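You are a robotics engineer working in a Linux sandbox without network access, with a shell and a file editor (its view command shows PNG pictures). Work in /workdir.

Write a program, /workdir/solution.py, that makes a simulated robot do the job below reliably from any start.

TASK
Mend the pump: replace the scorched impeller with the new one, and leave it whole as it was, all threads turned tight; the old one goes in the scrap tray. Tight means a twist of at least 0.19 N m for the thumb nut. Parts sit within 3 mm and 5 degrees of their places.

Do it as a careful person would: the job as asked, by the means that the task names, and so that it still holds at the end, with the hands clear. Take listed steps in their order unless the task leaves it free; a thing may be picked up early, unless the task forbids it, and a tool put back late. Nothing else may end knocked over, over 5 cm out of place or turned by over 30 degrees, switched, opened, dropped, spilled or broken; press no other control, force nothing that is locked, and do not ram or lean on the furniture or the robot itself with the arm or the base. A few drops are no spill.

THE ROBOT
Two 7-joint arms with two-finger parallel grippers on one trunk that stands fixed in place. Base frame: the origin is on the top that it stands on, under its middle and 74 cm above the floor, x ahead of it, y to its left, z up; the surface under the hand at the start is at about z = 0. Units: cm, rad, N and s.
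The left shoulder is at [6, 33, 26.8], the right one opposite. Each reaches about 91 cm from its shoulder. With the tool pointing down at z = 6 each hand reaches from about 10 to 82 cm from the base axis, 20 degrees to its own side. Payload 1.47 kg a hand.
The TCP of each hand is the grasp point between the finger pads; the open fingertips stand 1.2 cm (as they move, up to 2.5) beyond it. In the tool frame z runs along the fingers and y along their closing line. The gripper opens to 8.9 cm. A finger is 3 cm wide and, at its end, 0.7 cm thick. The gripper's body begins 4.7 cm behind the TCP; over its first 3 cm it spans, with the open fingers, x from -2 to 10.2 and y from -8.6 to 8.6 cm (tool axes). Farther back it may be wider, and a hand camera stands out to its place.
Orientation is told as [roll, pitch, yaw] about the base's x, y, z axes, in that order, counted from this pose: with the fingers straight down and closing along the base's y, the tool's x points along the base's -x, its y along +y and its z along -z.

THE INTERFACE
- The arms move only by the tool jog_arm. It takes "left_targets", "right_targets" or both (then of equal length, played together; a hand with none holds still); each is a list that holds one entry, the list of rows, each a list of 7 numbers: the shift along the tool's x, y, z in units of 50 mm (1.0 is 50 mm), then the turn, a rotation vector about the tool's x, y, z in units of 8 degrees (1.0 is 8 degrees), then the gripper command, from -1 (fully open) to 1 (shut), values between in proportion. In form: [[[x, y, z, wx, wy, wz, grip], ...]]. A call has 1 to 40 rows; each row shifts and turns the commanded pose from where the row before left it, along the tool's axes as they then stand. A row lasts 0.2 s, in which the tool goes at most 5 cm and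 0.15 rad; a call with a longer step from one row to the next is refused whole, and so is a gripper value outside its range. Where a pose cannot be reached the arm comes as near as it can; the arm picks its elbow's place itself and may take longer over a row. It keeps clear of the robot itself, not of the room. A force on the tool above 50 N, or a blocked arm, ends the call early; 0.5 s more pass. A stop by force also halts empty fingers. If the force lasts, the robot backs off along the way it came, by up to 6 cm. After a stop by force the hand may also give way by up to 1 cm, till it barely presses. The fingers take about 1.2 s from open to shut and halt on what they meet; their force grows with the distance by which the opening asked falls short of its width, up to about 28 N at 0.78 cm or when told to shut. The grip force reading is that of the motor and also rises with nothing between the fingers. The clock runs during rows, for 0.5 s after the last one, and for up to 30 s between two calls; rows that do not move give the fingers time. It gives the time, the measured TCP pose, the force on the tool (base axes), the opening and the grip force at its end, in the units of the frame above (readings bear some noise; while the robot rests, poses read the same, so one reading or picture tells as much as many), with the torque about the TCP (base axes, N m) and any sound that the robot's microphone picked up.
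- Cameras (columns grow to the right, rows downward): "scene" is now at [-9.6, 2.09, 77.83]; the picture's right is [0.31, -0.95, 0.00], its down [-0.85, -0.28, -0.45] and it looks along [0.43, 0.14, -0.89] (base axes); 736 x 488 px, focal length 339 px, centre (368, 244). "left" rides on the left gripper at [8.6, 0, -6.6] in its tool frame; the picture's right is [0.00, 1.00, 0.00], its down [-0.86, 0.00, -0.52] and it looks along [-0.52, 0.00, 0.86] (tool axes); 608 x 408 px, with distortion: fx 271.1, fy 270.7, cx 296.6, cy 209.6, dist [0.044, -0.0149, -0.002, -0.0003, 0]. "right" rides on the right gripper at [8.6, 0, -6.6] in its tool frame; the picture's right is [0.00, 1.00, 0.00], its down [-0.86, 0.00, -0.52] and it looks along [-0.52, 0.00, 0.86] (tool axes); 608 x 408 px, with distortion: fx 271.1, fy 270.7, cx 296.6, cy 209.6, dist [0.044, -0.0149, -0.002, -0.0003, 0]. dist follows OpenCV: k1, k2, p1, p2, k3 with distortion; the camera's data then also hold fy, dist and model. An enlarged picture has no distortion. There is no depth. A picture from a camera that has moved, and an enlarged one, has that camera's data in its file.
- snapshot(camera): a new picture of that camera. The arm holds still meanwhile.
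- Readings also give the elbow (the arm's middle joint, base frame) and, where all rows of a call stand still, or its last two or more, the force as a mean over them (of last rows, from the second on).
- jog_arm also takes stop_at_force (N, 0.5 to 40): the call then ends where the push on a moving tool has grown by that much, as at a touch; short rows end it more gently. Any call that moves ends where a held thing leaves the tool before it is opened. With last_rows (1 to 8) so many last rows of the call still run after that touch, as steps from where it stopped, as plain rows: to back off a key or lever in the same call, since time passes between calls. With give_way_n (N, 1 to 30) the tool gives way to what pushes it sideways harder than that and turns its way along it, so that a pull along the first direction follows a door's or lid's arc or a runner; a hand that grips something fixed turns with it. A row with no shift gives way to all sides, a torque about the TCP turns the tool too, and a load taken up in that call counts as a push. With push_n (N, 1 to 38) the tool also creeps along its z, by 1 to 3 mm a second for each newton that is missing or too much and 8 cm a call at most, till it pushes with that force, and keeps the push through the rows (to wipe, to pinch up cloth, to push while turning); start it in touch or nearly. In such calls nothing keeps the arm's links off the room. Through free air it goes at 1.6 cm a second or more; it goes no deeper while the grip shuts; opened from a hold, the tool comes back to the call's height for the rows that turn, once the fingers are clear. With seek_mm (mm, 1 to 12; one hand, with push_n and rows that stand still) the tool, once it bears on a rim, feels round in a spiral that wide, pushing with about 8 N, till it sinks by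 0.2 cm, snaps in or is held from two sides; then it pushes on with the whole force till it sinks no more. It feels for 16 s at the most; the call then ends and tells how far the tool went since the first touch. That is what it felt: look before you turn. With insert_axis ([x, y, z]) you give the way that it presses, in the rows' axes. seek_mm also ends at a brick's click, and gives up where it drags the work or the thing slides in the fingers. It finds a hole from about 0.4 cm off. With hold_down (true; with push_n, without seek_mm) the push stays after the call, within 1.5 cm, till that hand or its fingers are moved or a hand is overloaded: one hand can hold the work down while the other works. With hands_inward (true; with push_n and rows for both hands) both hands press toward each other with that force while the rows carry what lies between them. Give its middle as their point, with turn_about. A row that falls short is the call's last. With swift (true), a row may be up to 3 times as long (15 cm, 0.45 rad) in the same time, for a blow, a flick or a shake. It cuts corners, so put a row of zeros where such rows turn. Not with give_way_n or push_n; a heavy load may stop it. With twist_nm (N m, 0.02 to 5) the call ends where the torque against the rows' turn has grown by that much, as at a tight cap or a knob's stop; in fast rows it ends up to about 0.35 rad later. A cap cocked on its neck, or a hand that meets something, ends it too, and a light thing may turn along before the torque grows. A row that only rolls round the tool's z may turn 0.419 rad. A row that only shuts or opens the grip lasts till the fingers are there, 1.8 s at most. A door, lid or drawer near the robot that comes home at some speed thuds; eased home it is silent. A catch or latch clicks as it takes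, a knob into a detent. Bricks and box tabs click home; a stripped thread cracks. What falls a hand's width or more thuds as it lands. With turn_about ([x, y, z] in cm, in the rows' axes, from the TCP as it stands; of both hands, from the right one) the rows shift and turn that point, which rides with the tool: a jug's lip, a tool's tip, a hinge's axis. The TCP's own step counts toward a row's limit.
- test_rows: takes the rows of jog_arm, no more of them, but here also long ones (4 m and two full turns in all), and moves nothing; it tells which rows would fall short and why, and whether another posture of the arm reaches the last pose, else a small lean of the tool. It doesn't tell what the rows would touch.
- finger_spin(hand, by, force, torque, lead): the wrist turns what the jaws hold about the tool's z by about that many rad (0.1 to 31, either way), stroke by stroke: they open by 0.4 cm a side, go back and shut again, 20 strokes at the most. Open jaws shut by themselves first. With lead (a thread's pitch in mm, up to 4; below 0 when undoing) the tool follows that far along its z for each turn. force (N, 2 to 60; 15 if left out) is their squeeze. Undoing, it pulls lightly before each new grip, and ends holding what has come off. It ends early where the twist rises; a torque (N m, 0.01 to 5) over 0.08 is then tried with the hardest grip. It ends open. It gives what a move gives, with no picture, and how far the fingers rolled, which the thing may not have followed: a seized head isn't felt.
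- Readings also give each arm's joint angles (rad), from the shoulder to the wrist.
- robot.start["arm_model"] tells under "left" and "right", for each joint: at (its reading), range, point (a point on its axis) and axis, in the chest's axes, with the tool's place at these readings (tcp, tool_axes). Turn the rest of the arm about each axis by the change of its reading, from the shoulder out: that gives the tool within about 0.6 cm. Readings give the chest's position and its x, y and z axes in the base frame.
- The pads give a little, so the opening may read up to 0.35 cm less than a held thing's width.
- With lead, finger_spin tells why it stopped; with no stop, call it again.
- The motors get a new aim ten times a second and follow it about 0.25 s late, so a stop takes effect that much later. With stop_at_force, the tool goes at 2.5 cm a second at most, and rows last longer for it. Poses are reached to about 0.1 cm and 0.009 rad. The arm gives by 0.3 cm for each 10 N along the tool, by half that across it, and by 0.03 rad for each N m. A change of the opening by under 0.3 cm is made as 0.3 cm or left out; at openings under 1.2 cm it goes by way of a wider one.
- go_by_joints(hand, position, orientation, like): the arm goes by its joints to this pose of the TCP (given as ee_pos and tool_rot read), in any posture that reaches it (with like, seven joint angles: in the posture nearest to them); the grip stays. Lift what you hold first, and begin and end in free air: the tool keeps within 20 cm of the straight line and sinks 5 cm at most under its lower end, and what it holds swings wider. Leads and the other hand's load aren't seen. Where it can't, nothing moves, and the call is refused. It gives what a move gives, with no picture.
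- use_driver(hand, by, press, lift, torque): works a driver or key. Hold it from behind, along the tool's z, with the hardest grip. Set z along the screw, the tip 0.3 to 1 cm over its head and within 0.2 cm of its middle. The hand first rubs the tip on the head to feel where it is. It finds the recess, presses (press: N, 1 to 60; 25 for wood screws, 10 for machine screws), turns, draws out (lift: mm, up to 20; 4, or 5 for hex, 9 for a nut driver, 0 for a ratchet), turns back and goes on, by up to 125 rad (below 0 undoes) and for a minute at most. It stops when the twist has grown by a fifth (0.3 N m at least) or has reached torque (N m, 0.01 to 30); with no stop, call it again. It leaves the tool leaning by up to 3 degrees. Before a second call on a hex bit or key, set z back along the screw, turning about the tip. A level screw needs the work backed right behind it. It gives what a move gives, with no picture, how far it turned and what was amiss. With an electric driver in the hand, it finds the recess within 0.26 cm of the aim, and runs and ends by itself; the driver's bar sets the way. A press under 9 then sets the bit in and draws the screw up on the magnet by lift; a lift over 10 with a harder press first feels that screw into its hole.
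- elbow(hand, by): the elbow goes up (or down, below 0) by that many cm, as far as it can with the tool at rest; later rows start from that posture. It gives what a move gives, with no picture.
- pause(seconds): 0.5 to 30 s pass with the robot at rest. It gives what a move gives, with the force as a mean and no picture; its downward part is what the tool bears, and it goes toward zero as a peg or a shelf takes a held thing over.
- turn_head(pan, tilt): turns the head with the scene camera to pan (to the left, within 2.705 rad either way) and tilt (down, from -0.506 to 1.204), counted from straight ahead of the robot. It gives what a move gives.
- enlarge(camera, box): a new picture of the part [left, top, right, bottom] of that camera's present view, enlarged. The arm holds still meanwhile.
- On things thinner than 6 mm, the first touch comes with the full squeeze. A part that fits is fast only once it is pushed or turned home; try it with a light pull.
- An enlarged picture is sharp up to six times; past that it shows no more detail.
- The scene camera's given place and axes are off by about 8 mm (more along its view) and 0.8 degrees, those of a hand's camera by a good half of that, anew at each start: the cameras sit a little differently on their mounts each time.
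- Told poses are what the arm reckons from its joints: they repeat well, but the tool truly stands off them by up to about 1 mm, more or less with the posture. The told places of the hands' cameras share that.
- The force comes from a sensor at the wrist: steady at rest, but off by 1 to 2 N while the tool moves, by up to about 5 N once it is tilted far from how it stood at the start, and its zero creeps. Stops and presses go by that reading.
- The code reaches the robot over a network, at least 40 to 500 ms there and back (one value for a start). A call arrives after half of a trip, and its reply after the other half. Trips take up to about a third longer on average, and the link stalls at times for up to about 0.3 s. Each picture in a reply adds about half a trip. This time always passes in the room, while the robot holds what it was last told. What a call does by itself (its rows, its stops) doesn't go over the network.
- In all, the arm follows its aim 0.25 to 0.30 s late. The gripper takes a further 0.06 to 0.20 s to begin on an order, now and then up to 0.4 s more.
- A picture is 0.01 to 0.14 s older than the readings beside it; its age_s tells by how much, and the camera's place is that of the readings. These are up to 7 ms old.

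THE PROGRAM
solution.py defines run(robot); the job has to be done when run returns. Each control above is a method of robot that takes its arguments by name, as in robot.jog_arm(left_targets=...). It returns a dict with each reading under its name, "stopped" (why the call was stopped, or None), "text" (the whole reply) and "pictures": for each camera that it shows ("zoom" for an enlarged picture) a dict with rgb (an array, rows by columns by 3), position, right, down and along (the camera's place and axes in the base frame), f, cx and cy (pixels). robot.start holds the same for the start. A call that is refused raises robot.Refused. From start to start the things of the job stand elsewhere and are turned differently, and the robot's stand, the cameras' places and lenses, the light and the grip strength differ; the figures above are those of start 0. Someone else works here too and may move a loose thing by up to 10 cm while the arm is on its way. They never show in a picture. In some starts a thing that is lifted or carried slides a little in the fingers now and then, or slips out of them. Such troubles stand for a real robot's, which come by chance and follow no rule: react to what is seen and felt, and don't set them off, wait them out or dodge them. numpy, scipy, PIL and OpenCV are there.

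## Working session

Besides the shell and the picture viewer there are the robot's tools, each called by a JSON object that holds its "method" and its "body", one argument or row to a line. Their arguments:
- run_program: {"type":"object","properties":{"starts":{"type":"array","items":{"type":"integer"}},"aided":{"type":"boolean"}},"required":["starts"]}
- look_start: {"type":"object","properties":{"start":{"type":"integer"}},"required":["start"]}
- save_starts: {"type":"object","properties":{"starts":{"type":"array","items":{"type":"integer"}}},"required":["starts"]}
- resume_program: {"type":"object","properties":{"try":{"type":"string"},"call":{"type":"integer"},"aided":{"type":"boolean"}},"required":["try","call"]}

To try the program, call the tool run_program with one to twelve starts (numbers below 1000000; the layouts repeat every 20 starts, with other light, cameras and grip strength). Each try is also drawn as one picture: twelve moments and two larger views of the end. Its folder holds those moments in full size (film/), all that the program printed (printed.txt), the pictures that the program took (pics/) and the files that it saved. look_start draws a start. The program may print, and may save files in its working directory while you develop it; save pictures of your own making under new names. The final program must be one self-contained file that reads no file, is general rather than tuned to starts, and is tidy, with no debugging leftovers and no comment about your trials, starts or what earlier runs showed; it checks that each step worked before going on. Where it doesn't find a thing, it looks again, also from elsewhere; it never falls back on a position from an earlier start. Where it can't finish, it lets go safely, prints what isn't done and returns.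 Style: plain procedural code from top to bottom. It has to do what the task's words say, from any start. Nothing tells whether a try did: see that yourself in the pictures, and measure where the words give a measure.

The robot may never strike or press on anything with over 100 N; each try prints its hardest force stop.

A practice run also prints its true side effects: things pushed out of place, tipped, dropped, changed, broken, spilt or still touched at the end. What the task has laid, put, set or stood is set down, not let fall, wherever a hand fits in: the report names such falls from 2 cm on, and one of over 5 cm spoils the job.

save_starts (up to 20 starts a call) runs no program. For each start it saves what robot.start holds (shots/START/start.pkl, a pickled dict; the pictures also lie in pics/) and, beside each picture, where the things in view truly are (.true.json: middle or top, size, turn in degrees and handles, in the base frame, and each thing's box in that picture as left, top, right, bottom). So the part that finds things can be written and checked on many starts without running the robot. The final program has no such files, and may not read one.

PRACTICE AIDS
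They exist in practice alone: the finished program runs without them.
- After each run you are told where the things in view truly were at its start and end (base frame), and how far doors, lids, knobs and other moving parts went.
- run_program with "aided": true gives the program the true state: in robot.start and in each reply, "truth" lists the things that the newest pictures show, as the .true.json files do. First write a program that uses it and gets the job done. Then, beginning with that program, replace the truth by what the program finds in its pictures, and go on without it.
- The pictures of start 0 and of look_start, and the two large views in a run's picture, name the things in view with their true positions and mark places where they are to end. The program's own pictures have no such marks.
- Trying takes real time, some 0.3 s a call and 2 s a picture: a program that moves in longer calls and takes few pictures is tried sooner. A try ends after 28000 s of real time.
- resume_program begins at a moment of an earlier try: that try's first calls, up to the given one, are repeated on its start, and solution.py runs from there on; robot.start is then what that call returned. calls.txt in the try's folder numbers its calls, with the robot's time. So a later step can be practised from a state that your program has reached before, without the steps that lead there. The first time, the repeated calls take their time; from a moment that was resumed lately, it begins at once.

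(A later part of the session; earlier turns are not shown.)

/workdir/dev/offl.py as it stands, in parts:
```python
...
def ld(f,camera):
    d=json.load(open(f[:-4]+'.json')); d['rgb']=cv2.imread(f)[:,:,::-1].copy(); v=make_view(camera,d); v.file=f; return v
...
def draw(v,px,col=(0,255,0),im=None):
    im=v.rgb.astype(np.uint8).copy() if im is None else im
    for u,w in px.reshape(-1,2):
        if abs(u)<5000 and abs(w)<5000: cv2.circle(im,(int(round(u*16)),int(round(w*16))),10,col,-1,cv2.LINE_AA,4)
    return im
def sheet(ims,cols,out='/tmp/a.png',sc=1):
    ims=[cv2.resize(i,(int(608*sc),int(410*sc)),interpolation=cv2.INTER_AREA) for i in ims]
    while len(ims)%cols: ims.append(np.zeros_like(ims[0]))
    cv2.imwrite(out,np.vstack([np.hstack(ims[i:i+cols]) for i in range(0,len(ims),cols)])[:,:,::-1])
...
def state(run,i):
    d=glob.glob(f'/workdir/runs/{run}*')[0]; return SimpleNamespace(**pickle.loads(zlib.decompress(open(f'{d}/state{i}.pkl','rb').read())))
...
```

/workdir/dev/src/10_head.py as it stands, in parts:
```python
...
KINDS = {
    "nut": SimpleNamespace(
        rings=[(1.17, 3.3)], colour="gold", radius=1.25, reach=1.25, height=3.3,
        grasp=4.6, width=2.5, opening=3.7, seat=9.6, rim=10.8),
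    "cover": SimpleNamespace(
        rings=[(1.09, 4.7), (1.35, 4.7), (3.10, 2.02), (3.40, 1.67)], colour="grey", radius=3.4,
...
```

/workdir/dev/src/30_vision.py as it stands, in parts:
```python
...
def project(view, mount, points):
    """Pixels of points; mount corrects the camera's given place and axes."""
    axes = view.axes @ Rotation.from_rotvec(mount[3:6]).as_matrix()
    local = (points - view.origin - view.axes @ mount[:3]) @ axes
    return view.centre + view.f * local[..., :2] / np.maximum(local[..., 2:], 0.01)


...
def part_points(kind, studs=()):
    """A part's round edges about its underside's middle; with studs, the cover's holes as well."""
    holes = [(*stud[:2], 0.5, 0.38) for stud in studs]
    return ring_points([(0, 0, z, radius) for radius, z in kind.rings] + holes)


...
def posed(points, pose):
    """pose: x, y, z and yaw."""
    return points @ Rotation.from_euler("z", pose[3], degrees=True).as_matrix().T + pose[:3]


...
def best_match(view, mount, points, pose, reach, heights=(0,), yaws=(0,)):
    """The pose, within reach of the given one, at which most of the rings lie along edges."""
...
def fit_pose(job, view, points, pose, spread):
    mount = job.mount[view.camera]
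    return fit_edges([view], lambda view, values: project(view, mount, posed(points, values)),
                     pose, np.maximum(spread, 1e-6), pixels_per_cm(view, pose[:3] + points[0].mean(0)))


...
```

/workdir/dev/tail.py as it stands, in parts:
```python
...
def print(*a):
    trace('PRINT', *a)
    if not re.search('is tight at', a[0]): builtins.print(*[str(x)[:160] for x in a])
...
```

```bash
cd /workdir; f(){ grep -v -E '\] (pull|arc|undone) ' runs/034_start$1/log.txt | cut -c1-170; }; echo 200; f 200 | tail -22; echo 206; f 206 | tail -6; echo 209; f 209 | sed -n '/===== 6/,$p' | head -20; echo 212;  f 212 | sed -n '/===== 6/,$p' | head -20
```

```text
200
[296 555s] sight cover [  8.64  17.45  -0.   -29.98] 0.67 0.58
[301 560s] sight cover [  8.6   17.46  -0.   -28.58] 0.68 0.51
[306 570s] hold cover [-0.07 -0.07  0.04] -0.54 0.75
[308 576s] down cover (0, 0) [-0.01  0.02  1.63] [-0.2 -1.  -2.9]
[309 590s] seek 0.5 [-0.02  0.08 -0.38] [-0.2 -0.2 -2.5]
[313 594s] sight cover [18.4   2.97  9.    0.16] 0.7 0.65
[313 594s] ===== 10 run the first thumb nut down tests 70
[316 597s] sight first thumb nut [ 31.01 -12.49   0.   -87.18] 0.58 1.0
[319 600s] sight first thumb nut [ 31.   -12.45   0.   -87.18] 0.6 1.0
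[324 614s] hold first thumb nut [-0.06  0.02 -0.07] -0.0 0.83
[326 619s] down first thumb nut (0, 0) [-0.05  0.02  0.61] [-0.1 -0.7  0.1]
[327 624s] seek 0.5 [-0.16 -0.17 -0.02] [-0.6  0.1  0.6]
[329 628s] stroke 0.53 [ 1.9 -1.8  1.8] [0.07, -0.05, -0.04] None
[332 639s] stroke 0.46 [-1.3  1.  -0.2] [0.13, -0.05, 0.02] None
[335 649s] stroke 0.39 [-0.8  0.9 -0.4] [0.11, -0.08, -0.01] None
[338 660s] stroke 0.32 [-1.3 -1.1 -0.3] [0.14, -0.07, 0.02] None
[341 671s] stroke 0.24 [-0.9  1.1 -0.3] [0.1, -0.01, 0.02] None
[344 682s] stroke 0.17 [-0.4 -1.   0.4] [0.1, -0.01, -0.02] None
[347 692s] stroke 0.12 [-1.1 -0.7 -0.6] [0.09, -0.05, -0.36] stopped in row 12 (right hand): the torque grew by
[350 698s] twists [0.18]
[353 702s] sight first thumb nut [16.05  7.69  9.6  -0.  ] 0.58 1.0
[353 702s] PRINT Stopped: the first thumb nut did not run down onto the cover. Not done: run the first thumb nut down; run the second thumb nut down; run the third thumb 
206
[466 856s] PRINT The third thumb nut is tight at 0.37 N m.
[466 856s] ===== 16 check the closed pump tests 75
[469 866s] sight first thumb nut [21.35  7.8   9.6   0.  ] 0.69 1.0
[471 868s] sight second thumb nut [20.59 -1.2   9.6   0.  ] 0.81 1.0
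[473 870s] sight third thumb nut [28.61  2.41  9.6  -0.  ] 0.52 0.99
[473 870s] PRINT Stopped: the third thumb nut does not sit in its place. Not done: check the closed pump.
209
[240 414s] ===== 6 lay the old impeller in the scrap tray tests 58
[243 418s] sight old impeller [28.48  7.97  6.55  0.  ] 0.76 0.89
[250 431s] bare [12.5  5.5  0. ] 1.0
[256 442s] sight old impeller [ 12.42   5.25   0.   -56.27] 0.91 1.0
[263 463s] sight old impeller [ 12.35   5.73   0.   -56.27] 0.51 1.0
[266 467s] sight old impeller [ 13.01   5.5    0.   -56.27] 0.36 1.0
[269 469s] sight old impeller [ 12.59   5.65   0.   -56.27] 0.42 1.0
[273 472s] sight old impeller [ 12.61   5.68   0.   -56.27] 0.45 1.0
[277 474s] sight old impeller [ 12.6    5.65   0.   -56.27] 0.44 1.0
[280 480s] sight old impeller [ 46.02  54.89   0.   -56.27] 0.28 0.82
[292 518s] sight old impeller [ 12.34   5.7    0.   -56.27] 0.5 1.0
[295 524s] sight old impeller [ 46.05  54.64  -0.   -56.27] 0.34 0.83
[303 543s] sight old impeller [ 12.31   5.73   0.   -56.27] 0.43 1.0
[306 549s] sight old impeller [ 45.87  55.06  -0.   -56.27] 0.32 0.74
[317 578s] sight old impeller [ 10.6   57.81  -0.   -56.27] 0.27 0.46
[320 581s] sight old impeller [ 13.02  65.18  -0.   -56.27] 0.03 0.0
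[328 599s] sight old impeller [ 12.37   5.7    0.   -56.27] 0.45 0.99
[331 605s] sight old impeller [ 46.35  54.62   0.   -56.27] 0.33 0.85
[337 617s] sight old impeller [ 46.82  55.63   0.   -56.27] 0.28 0.81
[340 620s] sight old impeller [ 38.36  70.23  -0.   -56.27] 0.17 0.99
212
[244 374s] ===== 6 lay the old impeller in the scrap tray tests 60
[254 390s] sight old impeller [28.5  18.07  6.55 -0.  ] 0.78 0.69
[261 402s] bare [21.75 -8.75  0.  ] 1.0
[267 413s] sight old impeller [21.83 -8.76 -0.   -9.27] 0.88 0.85
[274 438s] sight old impeller [21.29 -8.33  0.   -9.27] 0.45 0.99
[278 440s] sight old impeller [21.36 -8.37  0.   -9.27] 0.47 0.99
[281 443s] TEXT left hand out of reach, approached as far as the arm can: row 9 (row 9: the arm is stretched; short by 1.6 cm and 0.052 rad)
[282 443s] sight old impeller [ 23.93 -35.21  -0.    -9.27] 0.26 0.93
[286 446s] sight old impeller [21.81 -8.2   0.   -9.27] 0.43 1.0
[289 454s] sight old impeller [ 9.   66.   -0.   -9.27] 0.4 0.71
[290 458s] TEXT left hand out of reach, approached as far as the arm can: row 21 (row 21: the arm would meet the robot's body; short by 1.8 cm and 0.052 rad)
[300 487s] sight old impeller [21.31 -8.34  0.   -9.27] 0.5 1.0
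[306 506s] sight old impeller [ 46.72 -35.48   0.    -9.27] 0.34 0.93
[315 534s] sight old impeller [21.33 -8.34  0.   -9.27] 0.51 0.99
[318 536s] sight old impeller [21.8  -8.28  0.   -9.27] 0.41 0.99
[321 539s] sight old impeller [21.44 -8.27  0.   -9.27] 0.47 0.97
[325 540s] sight old impeller [21.41 -8.28  0.   -9.27] 0.52 0.97
[328 543s] sight old impeller [21.78 -8.29  0.   -9.27] 0.38 0.99
[331 545s] sight old impeller [21.44 -8.3   0.   -9.27] 0.49 0.99
[335 546s] sight old impeller [21.42 -8.3   0.   -9.27] 0.52 1.0
```

```bash
cd /workdir; cat > /tmp/h.py <<'P'
exec(open('/workdir/dev/offl.py').read())
ims=[]
for r,i,k,idx in (('034_start200',10,0,-1),('034_start206',16,2,-1),('034_start206',16,1,-2)):
    job=state(r,i); nut=job.nuts[k]
    v=ld(sorted(glob.glob(f'/workdir/runs/{r}/pics/*zoom.png'))[idx],'right')
    pts=part_points(KINDS['nut'])
    p=best_match(v,job.mount['right'],pts,np.array([*nut.home,0]),0.8); p2,s=fit_pose(job,v,pts,p,[.5,.5,0,0]); print(nut.home,p,p2,s, fit_pose(job,v,pts,np.array([*nut.home,0]),[.5,.5,0,0]))
    im=draw(v,project(v,job.mount['right'],pts+nut.home)); im=draw(v,project(v,job.mount['right'],posed(pts,p2)),(255,0,0),im); ims.append(im)
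sheet(ims,3,sc=0.85)
P
python /tmp/h.py;  f(){ grep -v -E '\] (pull|arc|undone|stroke|bare) ' runs/034_start$1/log.txt | cut -c1-150; }; for s in 203 205 212; do echo $s; f $s | grep -B3 -A7 slipped; done
```

```text
[16.31  7.76  9.6 ] [16.06  7.69  9.6   0.  ] [16.05  7.69  9.6  -0.  ] 0.5833333333333334 (array([16.16,  7.69,  9.6 , -0.  ]), np.float64(0.6666666666666666))
[28.74  3.07  9.6 ] [28.59  2.38  9.6   0.  ] [28.61  2.41  9.6  -0.  ] 0.5208333333333334 (array([28.71,  3.04,  9.6 , -0.  ]), np.float64(0.8125))
[20.53 -1.17  9.6 ] [20.53 -1.2   9.6   0.  ] [20.59 -1.2   9.6   0.  ] 0.8125 (array([20.59, -1.2 ,  9.6 ,  0.  ]), np.float64(0.8333333333333334))
203
[227 358s] sight thrust bush [28.52  7.95 10.28 -0.  ] 0.8 0.76
[233 368s] STOP stopped in row 11 (right hand): the held thing left the tool; the commanded pose is now the measured one
[233 368s] TEXT heard: thud
[235 370s] PRINT The thrust bush has slipped out of the hand.
[240 374s] sight thrust bush [13.25  4.47  0.    0.  ] 0.0 0.0
[244 376s] sight thrust bush [12.99 17.8  -0.    0.  ] 0.91 0.9
[244 376s] ===== 6 lay the old impeller in the scrap tray tests 60
[247 379s] sight old impeller [28.47  8.04  6.55 -0.  ] 0.76 0.93
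[253 394s] tray right (array([21.17, 33.06,  0.4 ]), -207.93678395939287, 0) 1.0
[260 406s] in tray (array([20.73, 33.64,  0.  ]), 74.74488067626953) [array([21.  , 33.25,  0.  ])]
[260 406s] ===== 7 fit the new impeller tests 62
--
[340 529s] ===== 10 run the first thumb nut down tests 76
[343 532s] sight first thumb nut [ 30.35 -12.23   0.   -75.56] 0.77 1.0
[346 534s] sight first thumb nut [ 30.3  -12.19   0.   -75.56] 0.77 1.0
[349 540s] PRINT The first thumb nut has slipped out of the hand.
[354 544s] sight first thumb nut [ 30.25 -12.09   0.   -75.56] 0.73 1.0
[357 546s] sight first thumb nut [ 30.21 -12.09   0.   -75.56] 0.69 1.0
[362 559s] hold first thumb nut [-0.05 -0.03 -0.01] 0.0 0.69
[365 565s] down first thumb nut (0, 0) [-0.04  0.02  0.01] [-0.1 -2.8 -0.1]
[388 634s] twists [0.13]
[391 637s] sight first thumb nut [26.3  12.73  9.6   0.  ] 0.65 1.0
[391 637s] ===== 11 run the second thumb nut down tests 80
205
[224 401s] sight cover [23.6  23.06  9.   -0.13] 0.7 0.43
[230 412s] STOP stopped in row 8 (right hand): the held thing left the tool; the commanded pose is now the measured one
[230 412s] TEXT heard: thud
[238 422s] PRINT The cover has slipped out of the hand.
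[243 427s] sight cover [ 30.36 -17.76   0.   -46.53] 0.02 0.0
[247 430s] sight cover [ 30.45 -31.22   0.   -16.77] 0.32 0.78
[250 433s] sight cover [ 30.9  -30.51  -0.   -49.1 ] 0.28 0.86
[254 436s] sight cover [ 30.81 -30.26  -0.   -43.46] 0.3 0.86
[257 438s] sight cover [ 29.43 -30.98   0.   -26.66] 0.3 0.83
[263 446s] sight cover [ 29.97 -30.57   0.    -9.03] 0.32 0.86
[266 449s] sight cover [ 29.36 -30.94  -0.    30.03] 0.31 0.85
--
[440 754s] TEXT right hand out of reach, approached as far as the arm can: row 2 (row 2: the arm would meet the other arm; short by 2.0 cm and 0.105 r
[443 764s] STOP stopped in row 10 (right hand): the held thing left the tool; the commanded pose is now the measured one
[443 764s] TEXT heard: thud
[448 770s] PRINT The first thumb nut has slipped out of the hand.
[453 775s] sight first thumb nut [  20.35    0.71    0.   -149.57] 0.0 0.0
[458 780s] sight first thumb nut [  46.63   -9.76    0.   -149.57] 0.27 0.53
[459 780s] lying 639 2.54 0.37
[462 783s] sight first thumb nut [ 48.97  -9.99   1.25 174.22] 0.5 0.67
[463 783s] lying 657 2.26 0.33
[466 788s] stand up [ 48.78 -10.87   1.25] -177.38 0 45
[482 830s] sight first thumb nut [ 19.59   3.36  -0.   156.23] 0.23 0.69
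212
[16 26s] ===== 1 undo the first thumb nut tests 0
[72 111s] STOP stopped in row 10 (right hand): the held thing left the tool; the commanded pose is now the measured one
[72 111s] TEXT heard: thud
[74 113s] PRINT The first thumb nut has slipped out of the hand.
[79 117s] sight first thumb nut [25.53 -1.58  0.   -0.  ] 0.06 0.0
[84 119s] sight first thumb nut [25.85  4.62  0.   -0.  ] 0.69 1.0
[84 119s] ===== 2 undo the second thumb nut tests 20
[148 222s] sight second thumb nut [ 18.18   0.45   0.   -47.4 ] 0.62 1.0
[148 222s] ===== 3 undo the third thumb nut tests 38
[212 326s] sight third thumb nut [ 29.8   -3.03   0.   -59.78] 0.79 1.0
[212 326s] ===== 4 take off the cover tests 56
```

View /tmp/a.png

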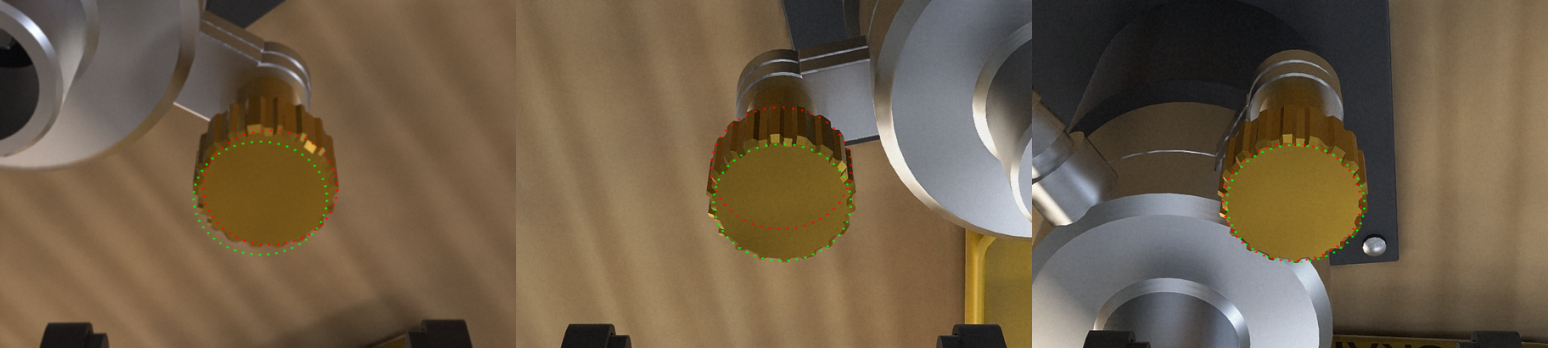

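```bash
cd /workdir; f(){ grep -v -E '\] (pull|arc|undone|stroke) ' runs/034_start$1/log.txt | cut -c1-130; }; f 205 | sed -n '/===== 4/,/===== 6/p' | grep -v 'sight cover.* 0\.[0-3][0-9]* [0-9.]*$'; f 205 | sed -n '/===== 10/,/===== 11/p'; grep -h '\] hold' runs/034_*/log.txt | awk '{gsub(/[\[\]]/," "); print $(NF-2), $(NF-1), $NF}' | sort -n | awk '$1>0.15||$1<-0.15||$3<0.55' | tr '\n' ';'; ls runs/034_start205/pics/*.png | xargs -n1 basename | cut -c1-3 | tr '\n' ' '
```

```text
[221 397s] ===== 4 take off the cover tests 54
[224 401s] sight cover [23.6  23.06  9.   -0.13] 0.7 0.43
[230 412s] STOP stopped in row 8 (right hand): the held thing left the tool; the commanded pose is now the measured one
[230 412s] TEXT heard: thud
[231 412s] bare [ 8.25 13.    0.  ] 0.25
[234 415s] bare [11.75  9.25  0.  ] 0.54
[237 419s] bare [ 30.25 -19.     0.  ] 1.0
[238 422s] PRINT The cover has slipped out of the hand.
[272 461s] TEXT right hand out of reach, approached as far as the arm can: row 11 (row 11: the arm would meet the robot's body; sh
[276 464s] sight cover [  8.88  13.12   0.   -30.15] 0.85 0.57
[276 464s] ===== 5 take off the thrust bush tests 70
[279 468s] sight thrust bush [23.51 23.15 10.28 -0.  ] 0.75 0.74
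[286 479s] bare [29.75  4.75  0.  ] 1.0
[292 491s] sight thrust bush [29.82  4.73 -0.    0.09] 0.99 0.99
[292 491s] ===== 6 lay the old impeller in the scrap tray tests 72
[429 736s] ===== 10 run the first thumb nut down tests 111
[432 740s] sight first thumb nut [  21.75    2.78    0.   -149.57] 0.67 1.0
[435 743s] sight first thumb nut [  21.75    2.7     0.   -149.57] 0.62 1.0
[439 753s] TEXT right hand out of reach, approached as far as the arm can: row 15 (row 15: the arm would meet the other arm; short
[440 754s] TEXT right hand out of reach, approached as far as the arm can: row 2 (row 2: the arm would meet the other arm; short b
[443 764s] STOP stopped in row 10 (right hand): the held thing left the tool; the commanded pose is now the measured one
[443 764s] TEXT heard: thud
[447 768s] bare [21.75  2.75  0.  ] 1.0
[448 770s] PRINT The first thumb nut has slipped out of the hand.
[453 775s] sight first thumb nut [  20.35    0.71    0.   -149.57] 0.0 0.0
[458 780s] sight first thumb nut [  46.63   -9.76    0.   -149.57] 0.27 0.53
[459 780s] lying 639 2.54 0.37
[462 783s] sight first thumb nut [ 48.97  -9.99   1.25 174.22] 0.5 0.67
[463 783s] lying 657 2.26 0.33
[466 788s] stand up [ 48.78 -10.87   1.25] -177.38 0 45
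[482 830s] sight first thumb nut [ 19.59   3.36  -0.   156.23] 0.23 0.69
[483 830s] lying 650 2.66 0.42
[486 833s] sight first thumb nut [ 22.58   2.72   1.25 157.  ] 0.23 0.0
[487 833s] lying 643 2.73 0.42
[490 839s] stand up [21.82  2.73  1.25] 157.26 0 -25
[506 882s] sight first thumb nut [ 22.58   2.54   0.   156.42] 0.58 1.0
[509 884s] sight first thumb nut [ 22.58   2.5    0.   156.42] 0.71 1.0
[512 888s] sight first thumb nut [ 22.54   2.49   0.   156.42] 0.85 1.0
[517 899s] hold first thumb nut [0.04 0.   0.33] -0.0 0.88
[520 906s] down first thumb nut (0, 0) [-0.01 -0.06 -0.09] [-0.5  0.2 -1.7]
[552 988s] twists [0.16]
[555 992s] sight first thumb nut [21.33 27.68  9.6  -0.  ] 0.83 1.0
[555 992s] ===== 11 run the second thumb nut down tests 126
0.17 0.0 0.69;0.18 -0.0 0.88;0.21 -2.27 0.66;0.33 -0.0 0.88;000 000 000 004 007 009 011 014 016 019 020 106 110 117 179 182 189 249 252 259 262 267 270 273 276 282 283 286 290 291 294 297 300 303 306 310 314 317 320 324 327 334 335 339 343 347 350 354 358 364 371 372 375 381 408 415 421 424 430 439 442 445 451 459 462 466 471 478 481 484 494 497 503 504 505 508 509 513 514 522 534 535 538 539 547 559 562 565 570 610 613 616 621 653 656 659 664 697 739 741 743 
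```

```bash
cd /workdir/dev; wc -l src/*.py; cat src/10_head.py src/20_motion.py
```

```text
   63 src/10_head.py
  166 src/20_motion.py
  268 src/30_vision.py
  108 src/40_room.py
  218 src/50_parts.py
  368 src/60_pump.py
   74 src/70_run.py
 1265 total
"""Replaces the pump's scorched impeller with the new one. Units: cm, degrees, N and N m."""
import itertools
import math
from types import SimpleNamespace

import cv2
import numpy as np
from scipy.ndimage import (binary_closing, binary_fill_holes, binary_opening,
                           distance_transform_edt, label, maximum_filter)
from scipy.optimize import least_squares
from scipy.spatial.transform import Rotation

HANDS = ("right", "left")
OTHER = {"right": "left", "left": "right"}
FINGERS_DOWN = np.diag([-1.0, 1.0, -1.0])
FULL_OPENING = 8.9
TRAVEL_HEIGHT = 23.0
MAX_SWING = 160
TIPPING_LEAN = -25
REST = {"left": ([-48.0, 35.0, 42.0], -100.0, [-3.0, 0.33, 0.0, 1.07, 0.0, 1.75, -1.75]),
        "right": ([42.0, -33.0, 38.0], -90.0, [0.0, -0.35, 0.0, 2.0, 0.0, 1.45, -1.57])}
LOOKOUTS = [("right", [26.0, -8.0, 33.0]), ("right", [24.0, 16.0, 33.0]),
            ("left", [28.0, 46.0, 36.0]), ("left", [32.0, 26.0, 36.0])]

STUD_RADIUS = 5.2
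PUMP_RADIUS, PUMP_HEIGHT = 7.3, 13.7
TRAY_RADIUS, TRAY_HEIGHT, TRAY_FLOOR = 8.5, 2.5, 0.4
THREAD_PITCH, THREAD_START = 0.08, 10.2
SNUG, TIGHT_ENOUGH, TIGHT = 0.12, 0.23, 0.28

# Heights count from a part's underside. rings: (radius, height) of its round edges.
# grasp: the TCP's height to hold it. seat, rim: its underside's height in the pump,
# and where it would land if it missed its shaft or studs.
KINDS = {
    "nut": SimpleNamespace(
        rings=[(1.17, 3.3)], colour="gold", radius=1.25, reach=1.25, height=3.3,
        grasp=4.6, width=2.5, opening=3.7, seat=9.6, rim=10.8),
    "cover": SimpleNamespace(
        rings=[(1.09, 4.7), (1.35, 4.7), (3.10, 2.02), (3.40, 1.67)], colour="grey", radius=3.4,
        reach=7.3, height=4.7, grasp=5.1, width=2.8, opening=4.5, seat=9.0, rim=10.8),
    "bush": SimpleNamespace(
        rings=[(0.34, 1.02), (0.90, 1.02)], colour="black", radius=0.9, reach=0.9, height=1.0,
        grasp=2.75, width=1.7, opening=3.2, seat=10.28, rim=11.8),
    "new impeller": SimpleNamespace(
        rings=[(0.34, 3.72), (0.78, 3.72), (2.48, 2.8)], colour="grey", radius=2.5, reach=2.5,
        height=3.7, grasp=4.8, width=4.9, opening=6.2, seat=6.55, rim=11.8),
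    "old impeller": SimpleNamespace(
        rings=[(0.34, 3.72), (0.78, 3.72), (2.48, 2.8)], colour="brown", radius=2.5, reach=2.5,
        height=3.7, grasp=4.87, width=4.9, opening=6.2, seat=6.55, rim=11.8),
}

# Shifts along the tool's x and y at which a part that has landed on its shaft or stud is tried again.
FEEL_AROUND = [(0, 0), (0.25, 0), (-0.25, 0), (0, 0.25), (0, -0.25)]

CELL = 0.25
BENCH = np.stack(np.meshgrid(np.arange(-10, 62, CELL), np.arange(-35, 70, CELL), [0.0],
                             indexing="ij"), -1)[:, :, 0]


class Unfinished(Exception):
    """A step could not be done."""


# ---------------------------------------------------------------- moving the arms

def call(job, control, **arguments):
    reply = getattr(job.robot, control)(**arguments)
    job.now.update(reply)
    return reply


def wrap(angle):
    return (angle + 180) % 360 - 180


def heading(yaw):
    return np.array([math.cos(math.radians(yaw)), math.sin(math.radians(yaw)), 0.0])


def at_height(point, z):
    return np.array([point[0], point[1], z], float)


def tool_axes(yaw, lean=0.0):
    """The hand's camera lies opposite to heading(yaw); a positive lean lifts it."""
    return Rotation.from_euler("yz", [lean, yaw], degrees=True).as_matrix() @ FINGERS_DOWN


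def tool_angles(axes):
    """Yaw and lean, read off the closing line so that they hold at any lean."""
    yaw = math.degrees(math.atan2(-axes[0, 1], axes[1, 1]))
    return yaw, math.degrees(math.atan2(-axes[:, 2] @ heading(yaw), -axes[2, 2]))


def measured_pose(job, hand):
    turn = Rotation.from_euler("xyz", job.now[hand + "_tool_rot"]).as_matrix()
    return np.array(job.now[hand + "_ee_pos"], float), turn @ FINGERS_DOWN


def polar(job, hand, point):
    """Distance and bearing of a point from the hand's shoulder."""
    x, y = np.asarray(point)[:2] - job.shoulder[hand]
    return math.hypot(x, y), math.degrees(math.atan2(y, x))


def swing_at(job, hand, point, yaw):
    """How far the wrist is rolled from the middle of its range at this point and yaw."""
    return wrap(yaw - polar(job, hand, point)[1] + 180)


def present_swing(job, hand):
    place, axes = job.aim[hand]
    swing = swing_at(job, hand, place, tool_angles(axes)[0])
    joint = math.degrees(job.now[hand + "_joint angles"][6]) * job.wrist_sense[hand]
    return joint + wrap(swing - joint)


def grip_command(opening):
    return float(np.clip(1 - 2 * opening / FULL_OPENING, -1, 1))


def rows_through(job, hand, poses, step=4.0, turn=0.14):
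    """Rows that lead from the commanded pose through the given poses."""
    place, axes = job.aim[hand]
    grip = grip_command(job.opening[hand])
    rows = []
    for next_place, next_axes in poses:
        shift = next_place - place
        rotation = Rotation.from_matrix(axes.T @ next_axes).as_rotvec()
        count = math.ceil(max(np.linalg.norm(shift) / step, np.linalg.norm(rotation) / turn, 1e-6))
        for _ in range(count):
            row = [*(axes.T @ shift / count / 5), *(np.degrees(rotation) / count / 8), grip]
            rows.append([float(value) for value in row])
            axes = axes @ Rotation.from_rotvec(rotation / count).as_matrix()
        place = next_place
    return rows


def jog(job, hand, rows, **options):
    """Plays rows and keeps track of the commanded pose. Gives the reason of a stop, or None."""
    for first in range(0, len(rows), 40):
        batch = rows[first:first + 40]
        reply = call(job, "jog_arm", **{hand + "_targets": [batch]}, **options)
        stopped = reply["stopped"]
        place, axes = job.aim[hand]
        for row in batch:
            place = place + axes @ row[:3] * 5
            axes = axes @ Rotation.from_rotvec(np.array(row[3:6]) * 8, degrees=True).as_matrix()
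        job.aim[hand] = place, axes
        if not stopped and ("out of reach" in reply["text"] or np.linalg.norm(measured_pose(job, hand)[0] - place) > 0.8):
            stopped = "fell short"
        if stopped:
            job.aim[hand] = measured_pose(job, hand)
            return stopped
    return None


def still_rows(job, hand, count):
    return [[0, 0, 0, 0, 0, 0, grip_command(job.opening[hand])]] * count


def roll_rows(job, hand, angle):
    """Rows that roll the tool by that many degrees, clockwise as seen from above."""
    count = math.ceil(abs(angle) / 23.5)
    return [[0, 0, 0, 0, 0, angle / count / 8, grip_command(job.opening[hand])] for _ in range(count)]


def set_fingers(job, hand, opening):
    job.opening[hand] = opening
    jog(job, hand, still_rows(job, hand, 1))
    return job.now[hand + "_width"]


def move(job, hand, place, axes=None, step=4.0, **options):
    """Moves in a straight line."""
    start, place = job.aim[hand][0], np.asarray(place, float)
    axes = job.aim[hand][1] if axes is None else axes
    stopped = jog(job, hand, rows_through(job, hand, [(place, axes)], step), **options)
    if stopped and "row's line" in stopped:
        way = (place - start) / np.linalg.norm(place - start)
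        job.aim[hand] = start + way * (way @ (job.aim[hand][0] - start)), axes
    return stopped


def route(job, hand, place, yaw, lean=0.0, height=TRAVEL_HEIGHT):
    """Poses that lead up, round the shoulder without unwinding the wrist too far, and down."""
    start, axes = job.aim[hand]
    ends = np.array([[*polar(job, hand, start), max(start[2], height),
                      present_swing(job, hand), tool_angles(axes)[1]],
                     [*polar(job, hand, place), max(place[2], height),
                      swing_at(job, hand, place, yaw), lean]])
    change = np.abs(ends[1] - ends[0])
    count = math.ceil(max(change[1] / 15, change[3] / 48, 1))
    poses = [(at_height(start, ends[0, 2]), axes)]
    for radius, bearing, z, swing, tilt in np.linspace(*ends, count + 1)[1:]:
        point = at_height(job.shoulder[hand], z) + radius * heading(bearing)
        poses.append((point, tool_axes(swing + bearing - 180, tilt)))
    return poses + [(np.asarray(place, float), tool_axes(yaw, lean))]


def can_reach(job, hand, poses):
    rows = rows_through(job, hand, poses, step=100, turn=2)
    return hand + " hand would fall short" not in job.robot.test_rows(**{hand + "_targets": [rows]})


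def travel(job, hand, place, yaw, lean=0.0, height=TRAVEL_HEIGHT):
    return jog(job, hand, rows_through(job, hand, route(job, hand, place, yaw, lean, height)))



def rest(job, hand):
    """Moves an arm out of the other's way and into a plain posture; the left one faces away."""
    place, yaw, joints = REST[hand]
    if np.linalg.norm(job.aim[hand][0] - place) > 2:
        travel(job, hand, place, yaw, height=place[2] if hand == "left" else 30)
        call(job, "go_by_joints", hand=hand, position=place, orientation=[0, 0, math.radians(yaw)], like=joints)
        job.aim[hand] = measured_pose(job, hand)


def get_to(job, hand, place, yaw, lean=0.0, height=TRAVEL_HEIGHT):
    """Whether the hand got to that pose. An arm that keeps falling short sets out again from its rest."""
    for attempt in range(3):
        if attempt == 2:
            rest(job, hand)
        stopped = travel(job, hand, place, yaw, lean, height)
        if stopped != "fell short":
            break
    return not stopped
```

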